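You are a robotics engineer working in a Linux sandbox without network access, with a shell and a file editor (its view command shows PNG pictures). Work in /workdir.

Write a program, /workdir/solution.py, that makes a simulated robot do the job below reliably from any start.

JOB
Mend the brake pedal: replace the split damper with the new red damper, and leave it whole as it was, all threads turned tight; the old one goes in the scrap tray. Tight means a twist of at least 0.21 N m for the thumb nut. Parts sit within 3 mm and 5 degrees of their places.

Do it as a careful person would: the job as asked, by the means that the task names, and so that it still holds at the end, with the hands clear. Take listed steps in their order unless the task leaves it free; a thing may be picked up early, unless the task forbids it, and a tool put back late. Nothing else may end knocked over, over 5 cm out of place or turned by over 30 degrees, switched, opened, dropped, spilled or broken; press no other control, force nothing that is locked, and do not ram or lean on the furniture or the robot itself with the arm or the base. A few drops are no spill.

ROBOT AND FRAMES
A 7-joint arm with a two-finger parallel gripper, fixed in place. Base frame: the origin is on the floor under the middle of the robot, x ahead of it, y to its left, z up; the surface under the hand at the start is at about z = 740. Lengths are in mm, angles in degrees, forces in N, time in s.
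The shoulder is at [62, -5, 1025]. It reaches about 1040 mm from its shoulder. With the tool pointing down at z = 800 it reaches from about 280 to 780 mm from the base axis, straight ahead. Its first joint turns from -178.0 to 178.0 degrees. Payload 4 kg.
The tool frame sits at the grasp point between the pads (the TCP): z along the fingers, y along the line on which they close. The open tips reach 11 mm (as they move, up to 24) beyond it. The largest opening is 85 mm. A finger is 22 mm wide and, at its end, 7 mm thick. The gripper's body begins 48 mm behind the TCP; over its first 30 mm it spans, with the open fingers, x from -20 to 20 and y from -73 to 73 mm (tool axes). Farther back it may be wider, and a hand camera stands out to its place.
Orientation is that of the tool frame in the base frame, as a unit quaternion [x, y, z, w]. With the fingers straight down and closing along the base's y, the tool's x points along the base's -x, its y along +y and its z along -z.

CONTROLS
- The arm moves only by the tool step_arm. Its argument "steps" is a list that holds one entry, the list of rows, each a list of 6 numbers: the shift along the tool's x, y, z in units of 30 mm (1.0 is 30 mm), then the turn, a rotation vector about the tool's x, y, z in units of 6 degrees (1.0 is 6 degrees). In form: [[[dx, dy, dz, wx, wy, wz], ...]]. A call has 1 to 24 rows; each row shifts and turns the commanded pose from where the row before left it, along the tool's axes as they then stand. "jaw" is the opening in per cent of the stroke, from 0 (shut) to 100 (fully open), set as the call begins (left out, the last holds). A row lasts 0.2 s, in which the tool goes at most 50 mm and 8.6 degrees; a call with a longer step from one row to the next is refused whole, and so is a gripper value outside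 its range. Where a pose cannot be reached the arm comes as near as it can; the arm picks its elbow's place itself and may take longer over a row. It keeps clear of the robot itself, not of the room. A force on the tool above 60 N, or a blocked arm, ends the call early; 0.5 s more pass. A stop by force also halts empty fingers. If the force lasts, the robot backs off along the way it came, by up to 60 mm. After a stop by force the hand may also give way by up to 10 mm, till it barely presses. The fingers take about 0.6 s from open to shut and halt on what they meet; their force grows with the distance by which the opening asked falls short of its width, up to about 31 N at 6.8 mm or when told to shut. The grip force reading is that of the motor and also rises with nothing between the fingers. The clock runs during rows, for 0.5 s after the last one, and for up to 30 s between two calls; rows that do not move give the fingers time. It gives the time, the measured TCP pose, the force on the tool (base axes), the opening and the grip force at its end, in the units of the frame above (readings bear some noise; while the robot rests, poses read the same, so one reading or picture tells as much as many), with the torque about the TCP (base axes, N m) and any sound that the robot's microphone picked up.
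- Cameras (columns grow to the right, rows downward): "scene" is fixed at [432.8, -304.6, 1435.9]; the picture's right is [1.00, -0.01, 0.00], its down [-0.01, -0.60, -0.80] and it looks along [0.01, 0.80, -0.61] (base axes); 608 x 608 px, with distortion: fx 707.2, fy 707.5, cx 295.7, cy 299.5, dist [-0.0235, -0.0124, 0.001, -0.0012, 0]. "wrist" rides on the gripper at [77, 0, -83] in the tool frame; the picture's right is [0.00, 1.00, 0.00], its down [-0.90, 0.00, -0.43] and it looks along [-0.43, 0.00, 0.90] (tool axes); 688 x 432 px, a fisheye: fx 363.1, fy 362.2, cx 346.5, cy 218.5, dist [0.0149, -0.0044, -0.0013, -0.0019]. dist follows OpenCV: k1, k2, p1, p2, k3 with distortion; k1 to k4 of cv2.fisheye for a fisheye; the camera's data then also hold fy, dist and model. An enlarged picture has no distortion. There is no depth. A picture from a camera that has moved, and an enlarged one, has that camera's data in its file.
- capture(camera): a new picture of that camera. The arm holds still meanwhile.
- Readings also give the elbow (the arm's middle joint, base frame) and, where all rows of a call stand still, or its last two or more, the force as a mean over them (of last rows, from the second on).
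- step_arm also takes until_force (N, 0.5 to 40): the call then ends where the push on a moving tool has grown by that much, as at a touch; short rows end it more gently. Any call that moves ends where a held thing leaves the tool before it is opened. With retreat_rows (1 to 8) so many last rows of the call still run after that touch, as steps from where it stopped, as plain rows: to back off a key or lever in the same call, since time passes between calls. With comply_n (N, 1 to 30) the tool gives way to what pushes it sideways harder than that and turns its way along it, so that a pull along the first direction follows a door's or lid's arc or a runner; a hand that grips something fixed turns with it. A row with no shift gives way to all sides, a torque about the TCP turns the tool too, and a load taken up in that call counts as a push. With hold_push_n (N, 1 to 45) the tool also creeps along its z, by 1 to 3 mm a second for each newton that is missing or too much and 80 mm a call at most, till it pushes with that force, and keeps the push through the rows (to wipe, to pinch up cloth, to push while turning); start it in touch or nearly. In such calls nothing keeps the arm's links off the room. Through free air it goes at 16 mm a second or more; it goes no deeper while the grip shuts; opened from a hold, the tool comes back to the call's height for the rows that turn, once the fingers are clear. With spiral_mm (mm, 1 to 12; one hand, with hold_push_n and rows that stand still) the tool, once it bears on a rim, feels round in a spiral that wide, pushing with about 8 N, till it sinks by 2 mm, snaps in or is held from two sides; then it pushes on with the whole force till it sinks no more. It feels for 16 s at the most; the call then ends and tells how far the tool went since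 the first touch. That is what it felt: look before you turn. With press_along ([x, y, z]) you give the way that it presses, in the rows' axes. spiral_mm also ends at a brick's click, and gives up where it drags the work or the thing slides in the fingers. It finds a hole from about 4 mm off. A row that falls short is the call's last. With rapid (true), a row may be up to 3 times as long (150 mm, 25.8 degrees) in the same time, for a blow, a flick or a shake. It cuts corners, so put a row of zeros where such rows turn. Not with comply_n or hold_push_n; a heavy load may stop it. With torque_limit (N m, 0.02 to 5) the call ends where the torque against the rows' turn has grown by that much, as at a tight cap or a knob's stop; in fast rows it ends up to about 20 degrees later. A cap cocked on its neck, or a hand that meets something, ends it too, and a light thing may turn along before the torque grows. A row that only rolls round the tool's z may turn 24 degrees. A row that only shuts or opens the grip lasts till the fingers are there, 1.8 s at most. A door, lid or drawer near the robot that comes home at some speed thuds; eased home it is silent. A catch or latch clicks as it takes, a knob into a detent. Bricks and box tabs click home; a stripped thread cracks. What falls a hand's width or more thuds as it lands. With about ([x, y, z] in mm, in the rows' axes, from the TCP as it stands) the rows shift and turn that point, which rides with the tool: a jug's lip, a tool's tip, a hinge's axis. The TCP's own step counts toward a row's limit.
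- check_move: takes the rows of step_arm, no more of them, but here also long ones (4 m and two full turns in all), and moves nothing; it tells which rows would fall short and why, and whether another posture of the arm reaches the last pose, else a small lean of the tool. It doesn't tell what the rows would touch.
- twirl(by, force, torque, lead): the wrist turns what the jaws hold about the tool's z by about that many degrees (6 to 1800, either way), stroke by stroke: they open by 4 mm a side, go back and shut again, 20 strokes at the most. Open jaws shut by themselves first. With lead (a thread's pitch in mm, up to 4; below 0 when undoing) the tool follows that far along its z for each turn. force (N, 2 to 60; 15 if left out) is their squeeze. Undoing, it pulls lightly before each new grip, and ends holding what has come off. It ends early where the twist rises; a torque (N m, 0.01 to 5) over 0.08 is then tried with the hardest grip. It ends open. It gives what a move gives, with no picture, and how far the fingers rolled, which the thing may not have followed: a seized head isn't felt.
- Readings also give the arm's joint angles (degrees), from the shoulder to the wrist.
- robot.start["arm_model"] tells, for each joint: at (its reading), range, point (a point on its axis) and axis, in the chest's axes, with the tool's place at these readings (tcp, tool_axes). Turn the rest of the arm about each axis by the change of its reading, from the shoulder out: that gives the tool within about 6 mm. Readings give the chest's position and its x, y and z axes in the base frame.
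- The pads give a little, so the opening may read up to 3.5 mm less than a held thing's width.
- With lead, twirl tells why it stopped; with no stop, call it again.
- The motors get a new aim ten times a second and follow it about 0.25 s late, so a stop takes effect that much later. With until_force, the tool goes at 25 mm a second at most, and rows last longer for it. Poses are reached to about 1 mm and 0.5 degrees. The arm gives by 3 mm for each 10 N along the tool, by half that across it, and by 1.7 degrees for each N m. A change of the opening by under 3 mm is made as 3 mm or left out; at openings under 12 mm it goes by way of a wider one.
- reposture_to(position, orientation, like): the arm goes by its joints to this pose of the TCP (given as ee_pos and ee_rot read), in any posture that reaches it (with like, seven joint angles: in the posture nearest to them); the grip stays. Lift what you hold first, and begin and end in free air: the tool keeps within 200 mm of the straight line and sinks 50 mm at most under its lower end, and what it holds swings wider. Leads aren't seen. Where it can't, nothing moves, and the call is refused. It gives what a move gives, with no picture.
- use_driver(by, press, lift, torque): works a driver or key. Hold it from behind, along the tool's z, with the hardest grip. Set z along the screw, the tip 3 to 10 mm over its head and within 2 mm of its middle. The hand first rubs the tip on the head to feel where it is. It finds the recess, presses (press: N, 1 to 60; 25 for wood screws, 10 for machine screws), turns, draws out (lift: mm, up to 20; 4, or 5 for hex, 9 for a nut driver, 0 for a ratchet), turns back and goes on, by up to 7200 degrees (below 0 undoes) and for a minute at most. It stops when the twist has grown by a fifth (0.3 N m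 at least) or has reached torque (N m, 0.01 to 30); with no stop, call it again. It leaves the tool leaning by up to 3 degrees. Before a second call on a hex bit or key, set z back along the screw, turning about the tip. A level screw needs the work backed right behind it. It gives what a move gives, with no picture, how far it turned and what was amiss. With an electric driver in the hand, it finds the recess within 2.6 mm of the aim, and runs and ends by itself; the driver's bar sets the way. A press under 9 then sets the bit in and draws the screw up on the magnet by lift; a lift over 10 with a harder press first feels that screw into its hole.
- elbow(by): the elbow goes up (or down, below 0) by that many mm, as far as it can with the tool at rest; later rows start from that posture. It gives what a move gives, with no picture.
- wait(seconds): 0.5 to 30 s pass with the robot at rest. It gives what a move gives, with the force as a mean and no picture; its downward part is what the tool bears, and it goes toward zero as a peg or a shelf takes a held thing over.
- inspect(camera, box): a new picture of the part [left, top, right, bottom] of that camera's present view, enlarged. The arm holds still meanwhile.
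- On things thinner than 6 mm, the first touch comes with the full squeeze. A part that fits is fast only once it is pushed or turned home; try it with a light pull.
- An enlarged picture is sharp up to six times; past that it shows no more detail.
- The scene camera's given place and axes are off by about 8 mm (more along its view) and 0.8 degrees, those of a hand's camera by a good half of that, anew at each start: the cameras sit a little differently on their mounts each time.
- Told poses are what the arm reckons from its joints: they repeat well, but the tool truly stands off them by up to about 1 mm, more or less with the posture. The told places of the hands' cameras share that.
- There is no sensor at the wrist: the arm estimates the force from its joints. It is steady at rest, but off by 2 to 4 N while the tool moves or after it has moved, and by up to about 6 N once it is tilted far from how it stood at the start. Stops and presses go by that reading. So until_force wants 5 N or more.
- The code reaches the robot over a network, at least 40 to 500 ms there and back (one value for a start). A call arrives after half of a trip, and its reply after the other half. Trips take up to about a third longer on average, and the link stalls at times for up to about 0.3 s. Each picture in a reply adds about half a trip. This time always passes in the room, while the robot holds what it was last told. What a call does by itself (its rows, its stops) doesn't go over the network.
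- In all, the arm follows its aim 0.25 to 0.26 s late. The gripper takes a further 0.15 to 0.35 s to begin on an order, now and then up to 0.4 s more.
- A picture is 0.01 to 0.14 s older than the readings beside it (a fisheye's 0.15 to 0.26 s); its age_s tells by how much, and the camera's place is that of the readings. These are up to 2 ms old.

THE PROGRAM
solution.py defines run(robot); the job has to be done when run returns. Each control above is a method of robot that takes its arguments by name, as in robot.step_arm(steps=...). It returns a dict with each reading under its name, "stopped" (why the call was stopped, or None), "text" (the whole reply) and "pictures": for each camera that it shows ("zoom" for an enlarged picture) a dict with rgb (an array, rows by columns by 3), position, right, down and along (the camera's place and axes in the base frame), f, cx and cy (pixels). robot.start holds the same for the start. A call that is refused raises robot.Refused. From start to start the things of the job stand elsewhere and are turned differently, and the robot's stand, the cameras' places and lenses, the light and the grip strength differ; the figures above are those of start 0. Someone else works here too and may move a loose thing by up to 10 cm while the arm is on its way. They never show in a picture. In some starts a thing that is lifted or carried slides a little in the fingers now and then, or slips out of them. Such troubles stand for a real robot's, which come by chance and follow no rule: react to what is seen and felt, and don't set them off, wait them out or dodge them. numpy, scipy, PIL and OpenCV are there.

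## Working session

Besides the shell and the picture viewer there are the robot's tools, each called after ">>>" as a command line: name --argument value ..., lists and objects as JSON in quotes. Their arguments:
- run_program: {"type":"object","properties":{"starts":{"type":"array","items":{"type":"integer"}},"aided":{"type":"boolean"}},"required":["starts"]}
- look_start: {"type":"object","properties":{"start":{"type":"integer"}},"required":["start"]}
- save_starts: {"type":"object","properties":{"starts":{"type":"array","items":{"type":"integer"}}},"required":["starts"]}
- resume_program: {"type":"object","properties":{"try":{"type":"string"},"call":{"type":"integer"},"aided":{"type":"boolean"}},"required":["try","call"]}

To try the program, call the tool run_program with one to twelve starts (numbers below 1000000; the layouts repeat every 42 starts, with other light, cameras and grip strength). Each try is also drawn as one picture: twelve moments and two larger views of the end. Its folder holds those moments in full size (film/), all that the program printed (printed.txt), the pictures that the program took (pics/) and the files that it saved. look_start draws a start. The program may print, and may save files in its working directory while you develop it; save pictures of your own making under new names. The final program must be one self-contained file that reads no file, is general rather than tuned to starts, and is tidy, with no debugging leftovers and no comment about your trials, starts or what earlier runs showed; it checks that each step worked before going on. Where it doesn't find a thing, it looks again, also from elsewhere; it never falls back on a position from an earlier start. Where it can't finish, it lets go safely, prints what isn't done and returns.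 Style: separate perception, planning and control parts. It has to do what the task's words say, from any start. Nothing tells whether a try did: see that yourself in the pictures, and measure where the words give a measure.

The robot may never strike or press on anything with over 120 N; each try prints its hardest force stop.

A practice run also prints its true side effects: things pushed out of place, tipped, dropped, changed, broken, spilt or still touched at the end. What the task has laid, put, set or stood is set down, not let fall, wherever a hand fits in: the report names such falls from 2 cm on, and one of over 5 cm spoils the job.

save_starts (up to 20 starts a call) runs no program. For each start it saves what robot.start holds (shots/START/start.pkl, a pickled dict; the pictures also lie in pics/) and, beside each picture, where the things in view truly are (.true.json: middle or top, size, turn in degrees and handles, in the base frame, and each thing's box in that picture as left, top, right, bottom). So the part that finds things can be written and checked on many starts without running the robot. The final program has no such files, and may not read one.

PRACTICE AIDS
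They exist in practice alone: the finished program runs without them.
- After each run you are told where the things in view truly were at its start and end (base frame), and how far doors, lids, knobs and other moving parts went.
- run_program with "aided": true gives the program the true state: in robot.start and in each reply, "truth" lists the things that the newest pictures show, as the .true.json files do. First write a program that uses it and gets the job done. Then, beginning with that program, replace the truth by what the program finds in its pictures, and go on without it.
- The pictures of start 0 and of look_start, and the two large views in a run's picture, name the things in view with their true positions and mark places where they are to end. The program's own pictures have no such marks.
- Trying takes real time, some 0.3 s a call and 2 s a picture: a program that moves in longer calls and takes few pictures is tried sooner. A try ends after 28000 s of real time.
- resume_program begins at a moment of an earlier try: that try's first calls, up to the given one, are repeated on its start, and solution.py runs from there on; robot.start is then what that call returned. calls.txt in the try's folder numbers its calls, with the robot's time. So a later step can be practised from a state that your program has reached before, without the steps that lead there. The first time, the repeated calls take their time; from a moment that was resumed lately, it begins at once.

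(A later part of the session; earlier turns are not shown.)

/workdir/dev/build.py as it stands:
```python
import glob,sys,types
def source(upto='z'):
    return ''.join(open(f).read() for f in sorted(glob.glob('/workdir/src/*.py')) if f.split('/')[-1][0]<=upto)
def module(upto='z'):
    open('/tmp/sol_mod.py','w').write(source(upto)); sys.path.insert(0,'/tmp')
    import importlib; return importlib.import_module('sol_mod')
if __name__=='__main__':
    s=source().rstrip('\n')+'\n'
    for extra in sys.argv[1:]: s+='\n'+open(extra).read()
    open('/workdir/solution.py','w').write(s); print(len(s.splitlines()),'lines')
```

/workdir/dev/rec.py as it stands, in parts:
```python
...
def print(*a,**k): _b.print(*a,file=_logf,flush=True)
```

>>> run_program --starts '[930350,292763,925840,987798,282317,309790,153602,70033,397191,492512,617332,202357]' --aided false

```text
start 930350: the program ran to its end; ended at 1053 s after 389 calls; force stops 0; side effects: none; picture: runs/041_start930350/film.png
truly, at the start (base frame, mm): brake pedal middle [533.0, 126.0, 820.0], turned -95.0 degrees; red damper middle [443.0, -76.0, 750.0], turned -80.0 degrees; spacer middle [523.0, 18.0, 810.0], turned -95.0 degrees; yellow damper middle [523.0, 18.0, 825.0], turned -95.0 degrees; spacer middle [523.0, 18.0, 839.0], turned -95.0 degrees; coil spring middle [523.0, 18.0, 860.0], turned -95.0 degrees; brass collar middle [523.0, 18.0, 882.0], turned -95.0 degrees; thumb nut middle [523.0, 18.0, 895.0], turned -95.0 degrees; split damper middle [523.0, 18.0, 796.0], turned -95.0 degrees; scrap tray top [510.0, -240.0, 744.0], turned -90.0 degrees; scrap tray middle [510.0, -240.0, 752.0], turned -90.0 degrees
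truly, at the end (base frame, mm): brake pedal middle [533.0, 125.0, 820.0], turned -95.0 degrees; red damper middle [524.0, 18.0, 796.0], turned -77.0 degrees; spacer middle [524.0, 18.0, 810.0], turned -96.0 degrees; yellow damper middle [524.0, 18.0, 825.0], turned -95.0 degrees; spacer middle [524.0, 18.0, 839.0], turned -95.0 degrees; coil spring middle [524.0, 17.0, 860.0], turned -96.0 degrees; brass collar middle [524.0, 17.0, 882.0], turned -96.0 degrees; thumb nut middle [524.0, 18.0, 895.0], turned -111.0 degrees; split damper middle [511.0, -240.0, 754.0], turned -137.0 degrees; scrap tray top [510.0, -240.0, 744.0], turned -90.0 degrees; scrap tray middle [510.0, -240.0, 752.0], turned -90.0 degrees
The brake pedal is mended.

start 292763: the program ran to its end; ended at 1031 s after 384 calls; force stops 0; side effects: none; picture: runs/041_start292763/film.png
truly, at the start (base frame, mm): brake pedal middle [265.0, 512.0, 820.0], turned -69.0 degrees; red damper middle [307.0, 265.0, 750.0], turned -65.0 degrees; spacer middle [304.0, 411.0, 810.0], turned -69.0 degrees; yellow damper middle [304.0, 411.0, 825.0], turned -69.0 degrees; spacer middle [304.0, 411.0, 839.0], turned -69.0 degrees; coil spring middle [304.0, 411.0, 860.0], turned -69.0 degrees; brass collar middle [304.0, 411.0, 882.0], turned -69.0 degrees; thumb nut middle [304.0, 411.0, 895.0], turned -69.0 degrees; split damper middle [304.0, 411.0, 796.0], turned -69.0 degrees; scrap tray top [601.0, 262.0, 744.0], turned -45.0 degrees
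truly, at the end (base frame, mm): brake pedal middle [265.0, 512.0, 820.0], turned -69.0 degrees; red damper middle [305.0, 411.0, 796.0], turned -60.0 degrees; spacer middle [305.0, 411.0, 810.0], turned -64.0 degrees; yellow damper middle [305.0, 411.0, 825.0], turned -69.0 degrees; spacer middle [305.0, 411.0, 839.0], turned -68.0 degrees; coil spring middle [305.0, 411.0, 860.0], turned -67.0 degrees; brass collar middle [305.0, 411.0, 882.0], turned -67.0 degrees; thumb nut middle [304.0, 411.0, 895.0], turned -77.0 degrees; split damper middle [602.0, 264.0, 754.0], turned -114.0 degrees; scrap tray top [601.0, 262.0, 744.0], turned -45.0 degrees; leaflet middle [513.0, 622.0, 873.0], turned -43.0 degrees
The brake pedal is mended.

start 925840: the program ran to its end; ended at 1220 s after 400 calls; force stops 0; side effects: none; picture: runs/041_start925840/film.png
truly, at the start (base frame, mm): brake pedal middle [246.0, 622.0, 820.0], turned -41.0 degrees; red damper middle [390.0, 413.0, 750.0], turned -56.0 degrees; spacer middle [328.0, 550.0, 810.0], turned -41.0 degrees; yellow damper middle [328.0, 550.0, 825.0], turned -41.0 degrees; spacer middle [328.0, 550.0, 839.0], turned -41.0 degrees; coil spring middle [328.0, 550.0, 860.0], turned -41.0 degrees; brass collar middle [328.0, 550.0, 882.0], turned -41.0 degrees; thumb nut middle [328.0, 550.0, 895.0], turned -41.0 degrees; split damper middle [328.0, 550.0, 796.0], turned -41.0 degrees; scrap tray top [601.0, 403.0, 744.0], turned -45.0 degrees
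truly, at the end (base frame, mm): brake pedal middle [247.0, 621.0, 820.0], turned -41.0 degrees; red damper middle [328.0, 550.0, 796.0], turned -44.0 degrees; spacer middle [328.0, 551.0, 810.0], turned -44.0 degrees; yellow damper middle [328.0, 550.0, 825.0], turned -55.0 degrees; spacer middle [328.0, 551.0, 839.0], turned -45.0 degrees; coil spring middle [328.0, 551.0, 860.0], turned -45.0 degrees; brass collar middle [328.0, 550.0, 882.0], turned -41.0 degrees; thumb nut middle [328.0, 550.0, 895.0], turned -70.0 degrees; split damper middle [601.0, 405.0, 754.0], turned -104.0 degrees; scrap tray top [601.0, 403.0, 744.0], turned -45.0 degrees
Trying again: the yellow damper slipped out of the fingers.
The brake pedal is mended.

start 987798: the program ran to its end; ended at 1061 s after 396 calls; force stops 0; side effects: none; picture: runs/041_start987798/film.png
truly, at the start (base frame, mm): brake pedal middle [370.0, 596.0, 820.0], turned -48.0 degrees; red damper middle [532.0, 275.0, 750.0], turned -37.0 degrees; spacer middle [442.0, 515.0, 810.0], turned -48.0 degrees; yellow damper middle [442.0, 515.0, 825.0], turned -48.0 degrees; spacer middle [442.0, 515.0, 839.0], turned -48.0 degrees; coil spring middle [442.0, 515.0, 860.0], turned -48.0 degrees; brass collar middle [442.0, 515.0, 882.0], turned -48.0 degrees; thumb nut middle [442.0, 515.0, 895.0], turned -48.0 degrees; split damper middle [442.0, 515.0, 796.0], turned -48.0 degrees; scrap tray top [601.0, 213.0, 744.0], turned 107.0 degrees
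truly, at the end (base frame, mm): brake pedal middle [370.0, 596.0, 820.0], turned -48.0 degrees; red damper middle [442.0, 514.0, 796.0], turned 122.0 degrees; spacer middle [442.0, 514.0, 810.0], turned -50.0 degrees; yellow damper middle [442.0, 514.0, 825.0], turned -48.0 degrees; spacer middle [442.0, 515.0, 839.0], turned -49.0 degrees; coil spring middle [442.0, 515.0, 860.0], turned -49.0 degrees; brass collar middle [442.0, 515.0, 882.0], turned -49.0 degrees; thumb nut middle [442.0, 515.0, 895.0], turned -73.0 degrees; split damper middle [601.0, 215.0, 754.0], turned -125.0 degrees; scrap tray top [603.0, 214.0, 744.0], turned 107.0 degrees
The brake pedal is mended.

start 282317: the program ran to its end; ended at 1050 s after 392 calls; force stops 0; side effects: none; picture: runs/041_start282317/film.png
truly, at the start (base frame, mm): brake pedal middle [210.0, 628.0, 820.0], turned -9.0 degrees; red damper middle [412.0, 342.0, 750.0], turned -50.0 degrees; spacer middle [317.0, 611.0, 810.0], turned -9.0 degrees; yellow damper middle [317.0, 611.0, 825.0], turned -9.0 degrees; spacer middle [317.0, 611.0, 839.0], turned -9.0 degrees; coil spring middle [317.0, 611.0, 860.0], turned -9.0 degrees; brass collar middle [317.0, 611.0, 882.0], turned -9.0 degrees; thumb nut middle [317.0, 611.0, 895.0], turned -9.0 degrees; split damper middle [317.0, 611.0, 796.0], turned -9.0 degrees; scrap tray top [479.0, 216.0, 744.0], turned 104.0 degrees
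truly, at the end (base frame, mm): brake pedal middle [210.0, 628.0, 820.0], turned -9.0 degrees; red damper middle [318.0, 611.0, 796.0], turned -27.0 degrees; spacer middle [317.0, 611.0, 810.0], turned -13.0 degrees; yellow damper middle [317.0, 612.0, 825.0], turned -10.0 degrees; spacer middle [318.0, 611.0, 839.0], turned -13.0 degrees; coil spring middle [317.0, 612.0, 860.0], turned -9.0 degrees; brass collar middle [317.0, 611.0, 882.0], turned -10.0 degrees; thumb nut middle [317.0, 611.0, 895.0], turned -45.0 degrees; split damper middle [479.0, 218.0, 754.0], turned -33.0 degrees; scrap tray top [479.0, 216.0, 744.0], turned 104.0 degrees
The brake pedal is mended.

start 309790: the program ran to its end; ended at 1180 s after 405 calls; force stops 0; side effects: none; picture: runs/041_start309790/film.png
truly, at the start (base frame, mm): brake pedal middle [163.0, 700.0, 820.0], turned -39.0 degrees; red damper middle [317.0, 320.0, 750.0], turned -60.0 degrees; spacer middle [247.0, 632.0, 810.0], turned -39.0 degrees; yellow damper middle [247.0, 632.0, 825.0], turned -39.0 degrees; spacer middle [247.0, 632.0, 839.0], turned -39.0 degrees; coil spring middle [247.0, 632.0, 860.0], turned -39.0 degrees; brass collar middle [247.0, 632.0, 882.0], turned -39.0 degrees; thumb nut middle [247.0, 632.0, 895.0], turned -39.0 degrees; split damper middle [247.0, 632.0, 796.0], turned -39.0 degrees; scrap tray top [408.0, 202.0, 744.0], turned 48.0 degrees; scrap tray middle [408.0, 202.0, 752.0], turned 48.0 degrees
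truly, at the end (base frame, mm): brake pedal middle [164.0, 699.0, 820.0], turned -39.0 degrees; red damper middle [248.0, 631.0, 796.0], turned -47.0 degrees; spacer middle [248.0, 631.0, 810.0], turned -45.0 degrees; yellow damper middle [248.0, 632.0, 825.0], turned -44.0 degrees; spacer middle [248.0, 631.0, 839.0], turned -45.0 degrees; coil spring middle [248.0, 632.0, 860.0], turned -41.0 degrees; brass collar middle [248.0, 632.0, 882.0], turned -43.0 degrees; thumb nut middle [247.0, 631.0, 895.0], turned -80.0 degrees; split damper middle [406.0, 203.0, 754.0], turned -62.0 degrees; scrap tray top [408.0, 201.0, 744.0], turned 48.0 degrees; scrap tray middle [408.0, 201.0, 752.0], turned 48.0 degrees; leaflet middle [527.0, 628.0, 873.0], turned -45.0 degrees
Trying again: the split damper slipped out of the fingers.
The brake pedal is mended.

start 153602: the program ran to its end; ended at 1128 s after 386 calls; force stops 0; side effects: none; picture: runs/041_start153602/film.png
truly, at the start (base frame, mm): brake pedal middle [533.0, 126.0, 820.0], turned -95.0 degrees; red damper middle [443.0, -76.0, 750.0], turned -80.0 degrees; spacer middle [523.0, 18.0, 810.0], turned -95.0 degrees; yellow damper middle [523.0, 18.0, 825.0], turned -95.0 degrees; spacer middle [523.0, 18.0, 839.0], turned -95.0 degrees; coil spring middle [523.0, 18.0, 860.0], turned -95.0 degrees; brass collar middle [523.0, 18.0, 882.0], turned -95.0 degrees; thumb nut middle [523.0, 18.0, 895.0], turned -95.0 degrees; split damper middle [523.0, 18.0, 796.0], turned -95.0 degrees; scrap tray top [510.0, -240.0, 744.0], turned -90.0 degrees; scrap tray middle [510.0, -240.0, 752.0], turned -90.0 degrees; leaflet middle [799.0, -2.0, 873.0], turned -94.0 degrees
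truly, at the end (base frame, mm): brake pedal middle [533.0, 126.0, 820.0], turned -95.0 degrees; red damper middle [524.0, 18.0, 796.0], turned -78.0 degrees; spacer middle [524.0, 18.0, 810.0], turned -95.0 degrees; yellow damper middle [524.0, 18.0, 825.0], turned -94.0 degrees; spacer middle [524.0, 18.0, 839.0], turned -96.0 degrees; coil spring middle [523.0, 17.0, 860.0], turned -96.0 degrees; brass collar middle [524.0, 18.0, 882.0], turned -95.0 degrees; thumb nut middle [523.0, 18.0, 895.0], turned -106.0 degrees; split damper middle [511.0, -237.0, 754.0], turned -137.0 degrees; scrap tray top [510.0, -240.0, 744.0], turned -90.0 degrees; scrap tray middle [510.0, -240.0, 752.0], turned -90.0 degrees
The brake pedal is mended.

start 70033: the program ran to its end; ended at 1090 s after 387 calls; force stops 0; side effects: none; picture: runs/041_start70033/film.png
truly, at the start (base frame, mm): brake pedal middle [79.0, 643.0, 820.0], turned -28.0 degrees; red damper middle [239.0, 299.0, 750.0], turned -28.0 degrees; spacer middle [174.0, 592.0, 810.0], turned -28.0 degrees; yellow damper middle [174.0, 592.0, 825.0], turned -28.0 degrees; spacer middle [174.0, 592.0, 839.0], turned -28.0 degrees; coil spring middle [174.0, 592.0, 860.0], turned -28.0 degrees; brass collar middle [174.0, 592.0, 882.0], turned -28.0 degrees; thumb nut middle [174.0, 592.0, 895.0], turned -28.0 degrees; split damper middle [174.0, 592.0, 796.0], turned -28.0 degrees; scrap tray top [315.0, 220.0, 744.0], turned -180.0 degrees
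truly, at the end (base frame, mm): brake pedal middle [79.0, 643.0, 820.0], turned -28.0 degrees; spacer middle [174.0, 592.0, 810.0], turned -29.0 degrees; yellow damper middle [175.0, 592.0, 825.0], turned -41.0 degrees; spacer middle [174.0, 592.0, 839.0], turned -29.0 degrees; coil spring middle [174.0, 592.0, 860.0], turned -29.0 degrees; brass collar middle [175.0, 592.0, 882.0], turned -31.0 degrees; thumb nut middle [175.0, 592.0, 895.0], turned -54.0 degrees; split damper middle [314.0, 222.0, 754.0], turned -59.0 degrees; scrap tray top [315.0, 220.0, 744.0], turned -180.0 degrees; leaflet middle [420.0, 649.0, 873.0], turned -49.0 degrees; scrap tray middle [315.0, 220.0, 752.0], turned -180.0 degrees
The brake pedal is mended.

start 397191: the program ran to its end; ended at 1077 s after 403 calls; force stops 0; side effects: none; picture: runs/041_start397191/film.png
truly, at the start (base frame, mm): brake pedal middle [224.0, 570.0, 820.0], turned -32.0 degrees; red damper middle [369.0, 207.0, 750.0], turned -48.0 degrees; spacer middle [315.0, 512.0, 810.0], turned -32.0 degrees; yellow damper middle [315.0, 512.0, 825.0], turned -32.0 degrees; spacer middle [315.0, 512.0, 839.0], turned -32.0 degrees; coil spring middle [315.0, 512.0, 860.0], turned -32.0 degrees; brass collar middle [315.0, 512.0, 882.0], turned -32.0 degrees; thumb nut middle [315.0, 512.0, 895.0], turned -32.0 degrees; split damper middle [315.0, 512.0, 796.0], turned -32.0 degrees; scrap tray top [269.0, 277.0, 744.0], turned -38.0 degrees; scrap tray middle [269.0, 277.0, 752.0], turned -38.0 degrees
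truly, at the end (base frame, mm): brake pedal middle [224.0, 570.0, 820.0], turned -32.0 degrees; red damper middle [316.0, 513.0, 796.0], turned -37.0 degrees; spacer middle [316.0, 513.0, 810.0], turned -31.0 degrees; yellow damper middle [316.0, 513.0, 825.0], turned -26.0 degrees; spacer middle [316.0, 513.0, 839.0], turned -32.0 degrees; coil spring middle [316.0, 513.0, 860.0], turned -32.0 degrees; brass collar middle [316.0, 513.0, 882.0], turned -32.0 degrees; thumb nut middle [315.0, 512.0, 895.0], turned -39.0 degrees; split damper middle [255.0, 278.0, 754.0], turned -3.0 degrees; scrap tray top [269.0, 277.0, 744.0], turned -38.0 degrees; scrap tray middle [269.0, 277.0, 752.0], turned -38.0 degrees
Trying again: the yellow damper slipped out of the fingers.
The brake pedal is mended.

start 492512: the program ran to its end; ended at 1202 s after 476 calls; force stops 0; side effects: none; picture: runs/041_start492512/film.png
truly, at the start (base frame, mm): brake pedal middle [290.0, 421.0, 820.0], turned -41.0 degrees; red damper middle [325.0, 390.0, 759.0], turned -43.0 degrees; spacer middle [371.0, 349.0, 810.0], turned -41.0 degrees; yellow damper middle [371.0, 349.0, 825.0], turned -41.0 degrees; spacer middle [371.0, 349.0, 839.0], turned -41.0 degrees; coil spring middle [371.0, 349.0, 860.0], turned -41.0 degrees; brass collar middle [371.0, 349.0, 882.0], turned -41.0 degrees; thumb nut middle [371.0, 349.0, 895.0], turned -41.0 degrees; split damper middle [371.0, 349.0, 796.0], turned -41.0 degrees; scrap tray top [566.0, 368.0, 744.0], turned -45.0 degrees
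truly, at the end (base frame, mm): brake pedal middle [291.0, 421.0, 820.0], turned -41.0 degrees; red damper middle [372.0, 349.0, 796.0], turned 29.0 degrees; spacer middle [372.0, 349.0, 810.0], turned -34.0 degrees; yellow damper middle [371.0, 350.0, 825.0], turned -33.0 degrees; spacer middle [372.0, 350.0, 839.0], turned -33.0 degrees; coil spring middle [372.0, 350.0, 860.0], turned -40.0 degrees; brass collar middle [372.0, 350.0, 882.0], turned -36.0 degrees; thumb nut middle [372.0, 349.0, 895.0], turned -53.0 degrees; split damper middle [565.0, 370.0, 754.0], turned -20.0 degrees; scrap tray top [566.0, 368.0, 744.0], turned -45.0 degrees; scrap tray middle [566.0, 368.0, 752.0], turned -45.0 degrees
Trying again: the yellow damper slipped out of the fingers.
Trying again: the upper spacer has shifted in the fingers.
Trying again: the upper spacer has shifted in the fingers.
Trying again: the fingers did not close on the coil spring.
The brake pedal is mended.

start 617332: the program ran to its end; ended at 1135 s after 436 calls; force stops 0; side effects: none; picture: runs/041_start617332/film.png
truly, at the start (base frame, mm): brake pedal middle [125.0, 544.0, 820.0], turned -3.0 degrees; red damper middle [405.0, 426.0, 750.0], turned -28.0 degrees; spacer middle [233.0, 539.0, 810.0], turned -3.0 degrees; yellow damper middle [233.0, 539.0, 825.0], turned -3.0 degrees; spacer middle [233.0, 539.0, 839.0], turned -3.0 degrees; coil spring middle [233.0, 539.0, 860.0], turned -3.0 degrees; brass collar middle [233.0, 539.0, 882.0], turned -3.0 degrees; thumb nut middle [233.0, 539.0, 895.0], turned -3.0 degrees; split damper middle [233.0, 539.0, 796.0], turned -3.0 degrees; scrap tray top [495.0, 297.0, 744.0], turned -45.0 degrees; scrap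 tray middle [495.0, 297.0, 752.0], turned -45.0 degrees
truly, at the end (base frame, mm): brake pedal middle [126.0, 544.0, 820.0], turned -3.0 degrees; red damper middle [234.0, 539.0, 796.0], turned -7.0 degrees; spacer middle [234.0, 540.0, 810.0], turned -4.0 degrees; yellow damper middle [234.0, 539.0, 825.0], turned -5.0 degrees; spacer middle [234.0, 539.0, 839.0], turned -4.0 degrees; coil spring middle [234.0, 539.0, 860.0], turned -4.0 degrees; brass collar middle [234.0, 539.0, 882.0], turned -4.0 degrees; thumb nut middle [234.0, 539.0, 895.0], turned -113.0 degrees; split damper middle [493.0, 300.0, 754.0], turned -176.0 degrees; scrap tray top [495.0, 297.0, 744.0], turned -45.0 degrees; scrap tray middle [495.0, 297.0, 752.0], turned -45.0 degrees; leaflet middle [515.0, 647.0, 873.0], turned -39.0 degrees
Trying again: the fingers did not close on the red damper.
Trying again: the thumb nut slipped out of the fingers.
Trying again: the thumb nut slipped out of the fingers.
The brake pedal is mended.

start 202357: the program ran to its end; ended at 997 s after 378 calls; force stops 0; side effects: none; picture: runs/041_start202357/film.png
truly, at the start (base frame, mm): brake pedal middle [183.0, 652.0, 820.0], turned -41.0 degrees; red damper middle [366.0, 240.0, 750.0], turned -56.0 degrees; spacer middle [265.0, 582.0, 810.0], turned -41.0 degrees; yellow damper middle [265.0, 582.0, 825.0], turned -41.0 degrees; spacer middle [265.0, 582.0, 839.0], turned -41.0 degrees; coil spring middle [265.0, 582.0, 860.0], turned -41.0 degrees; brass collar middle [265.0, 582.0, 882.0], turned -41.0 degrees; thumb nut middle [265.0, 582.0, 895.0], turned -41.0 degrees; split damper middle [265.0, 582.0, 796.0], turned -41.0 degrees; scrap tray top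 [505.0, 361.0, 744.0], turned 81.0 degrees; scrap tray middle [505.0, 361.0, 752.0], turned 81.0 degrees
truly, at the end (base frame, mm): brake pedal middle [183.0, 652.0, 820.0], turned -41.0 degrees; red damper middle [266.0, 582.0, 796.0], turned -38.0 degrees; spacer middle [265.0, 583.0, 810.0], turned -46.0 degrees; yellow damper middle [265.0, 582.0, 825.0], turned -46.0 degrees; spacer middle [265.0, 583.0, 839.0], turned -44.0 degrees; coil spring middle [265.0, 583.0, 860.0], turned -43.0 degrees; brass collar middle [266.0, 582.0, 882.0], turned -42.0 degrees; thumb nut middle [265.0, 582.0, 895.0], turned -70.0 degrees; split damper middle [504.0, 363.0, 754.0], turned -86.0 degrees; scrap tray top [505.0, 361.0, 744.0], turned 81.0 degrees; scrap tray middle [505.0, 361.0, 752.0], turned 81.0 degrees
The brake pedal is mended.
```

```bash
cd /workdir; for d in runs/041_*; do echo -n "$(basename $d): "; grep "twirl 1080" $d/log.txt | sed 's/.*-> (//; s/\.00, \(the twist\)\?.*/\1/' | tr '\n' ' '; grep -c '"sound": "[^"]*crack' $d/rec.jsonl; done; cat runs/041_*/rec.jsonl | python -c "
import sys,json,collections
c=collections.Counter(str(json.loads(l).get('sound')) for l in sys.stdin); print(c)"; grep -B7 "has shifted" runs/041_start492512/log.txt | grep "find_held\|grip\|travel" | cut -c1-150 | sed 's/ q \[.*//'
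```

```text
041_start153602: 1000 720 424the twist 1the twist 0
041_start202357: 960 710 501the twist 1the twist 0
041_start282317: 950 720 523the twist 1the twist 0
041_start292763: 990 720 471the twist 1the twist 0
041_start309790: 950 720 501the twist 22the twist 1the twist 0
041_start397191: 970 710 507the twist 1the twist 0
041_start492512: 990 720 450the twist 22the twist 1the twist 0
041_start617332: 970 720 497the twist 1the twist 0
041_start70033: 960 710 476the twist 0the twist 0
041_start925840: 960 710 497the twist 1the twist 0
041_start930350: 1000 720 450the twist 23the twist 1the twist 0
041_start987798: 960 710 476the twist 21the twist 1the twist 0
Counter({'None': 4844})
295    travel P[388.1, 304.2, 950.0] sw71 t40, None -> None | pos [387.5, 304.2, 949.5] w 30.4 gf 41.4 F [0, 0, 0]
297    find_held  -> (upper spacer[388.4, 314.2, 927.9], 0.57) 
319    travel P[388.1, 304.1, 950.0] sw71 t40, None -> None | pos [388.3, 304.0, 950.3] w 30.4 gf 41.8 F [1, -1, 2]
321    find_held  -> (upper spacer[389.2, 314.2, 928.7], 0.59) 
```

View /workdir/runs/041_start70033/film.png

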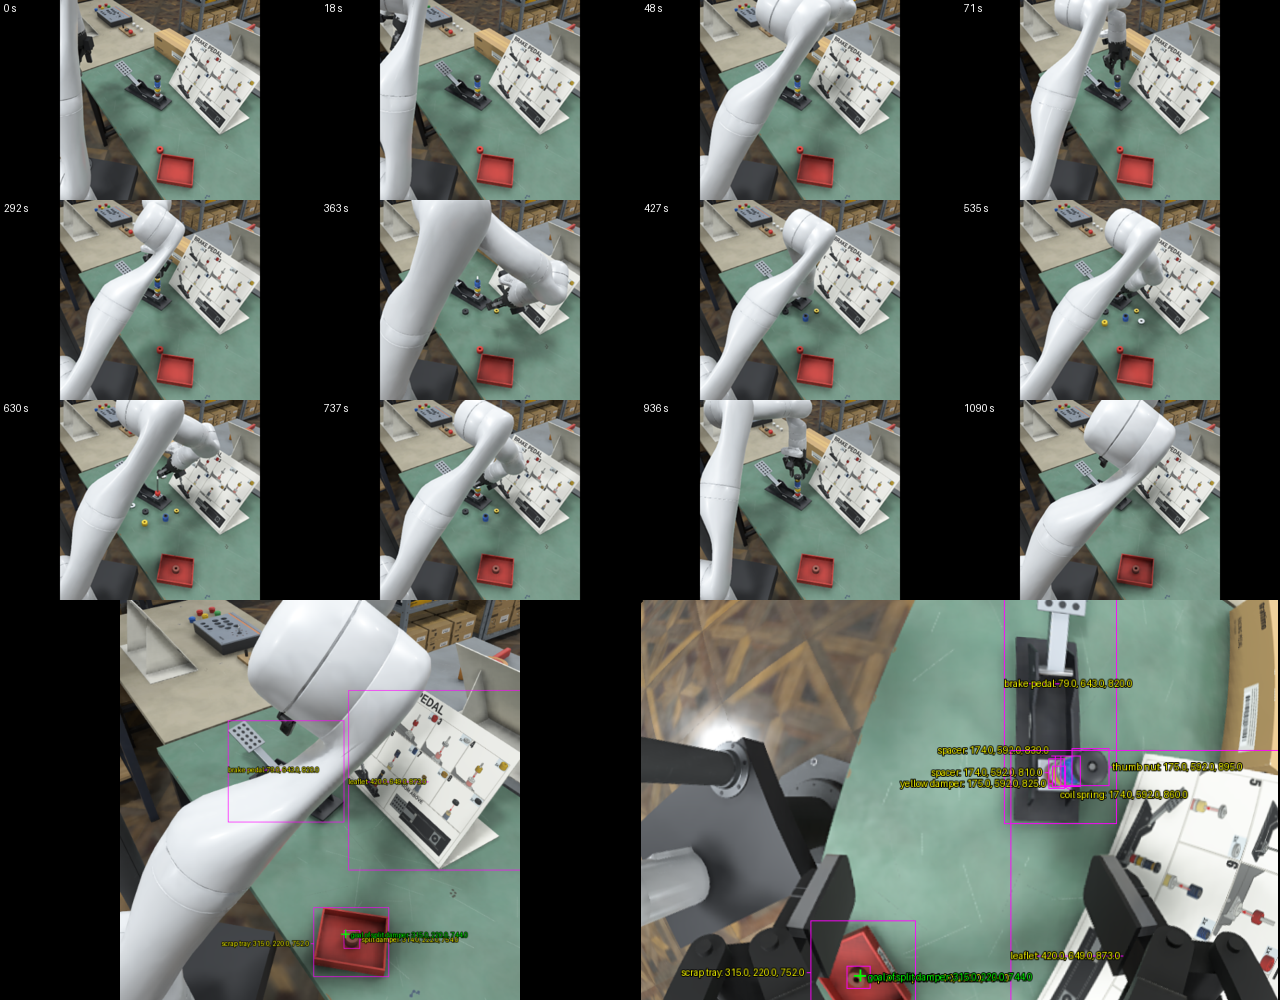

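```bash
cd /workdir && python dev/build.py && python dev/lint.py && wc -l solution.py
```

```text
1936 lines
1936 lines []
1936 solution.py
```

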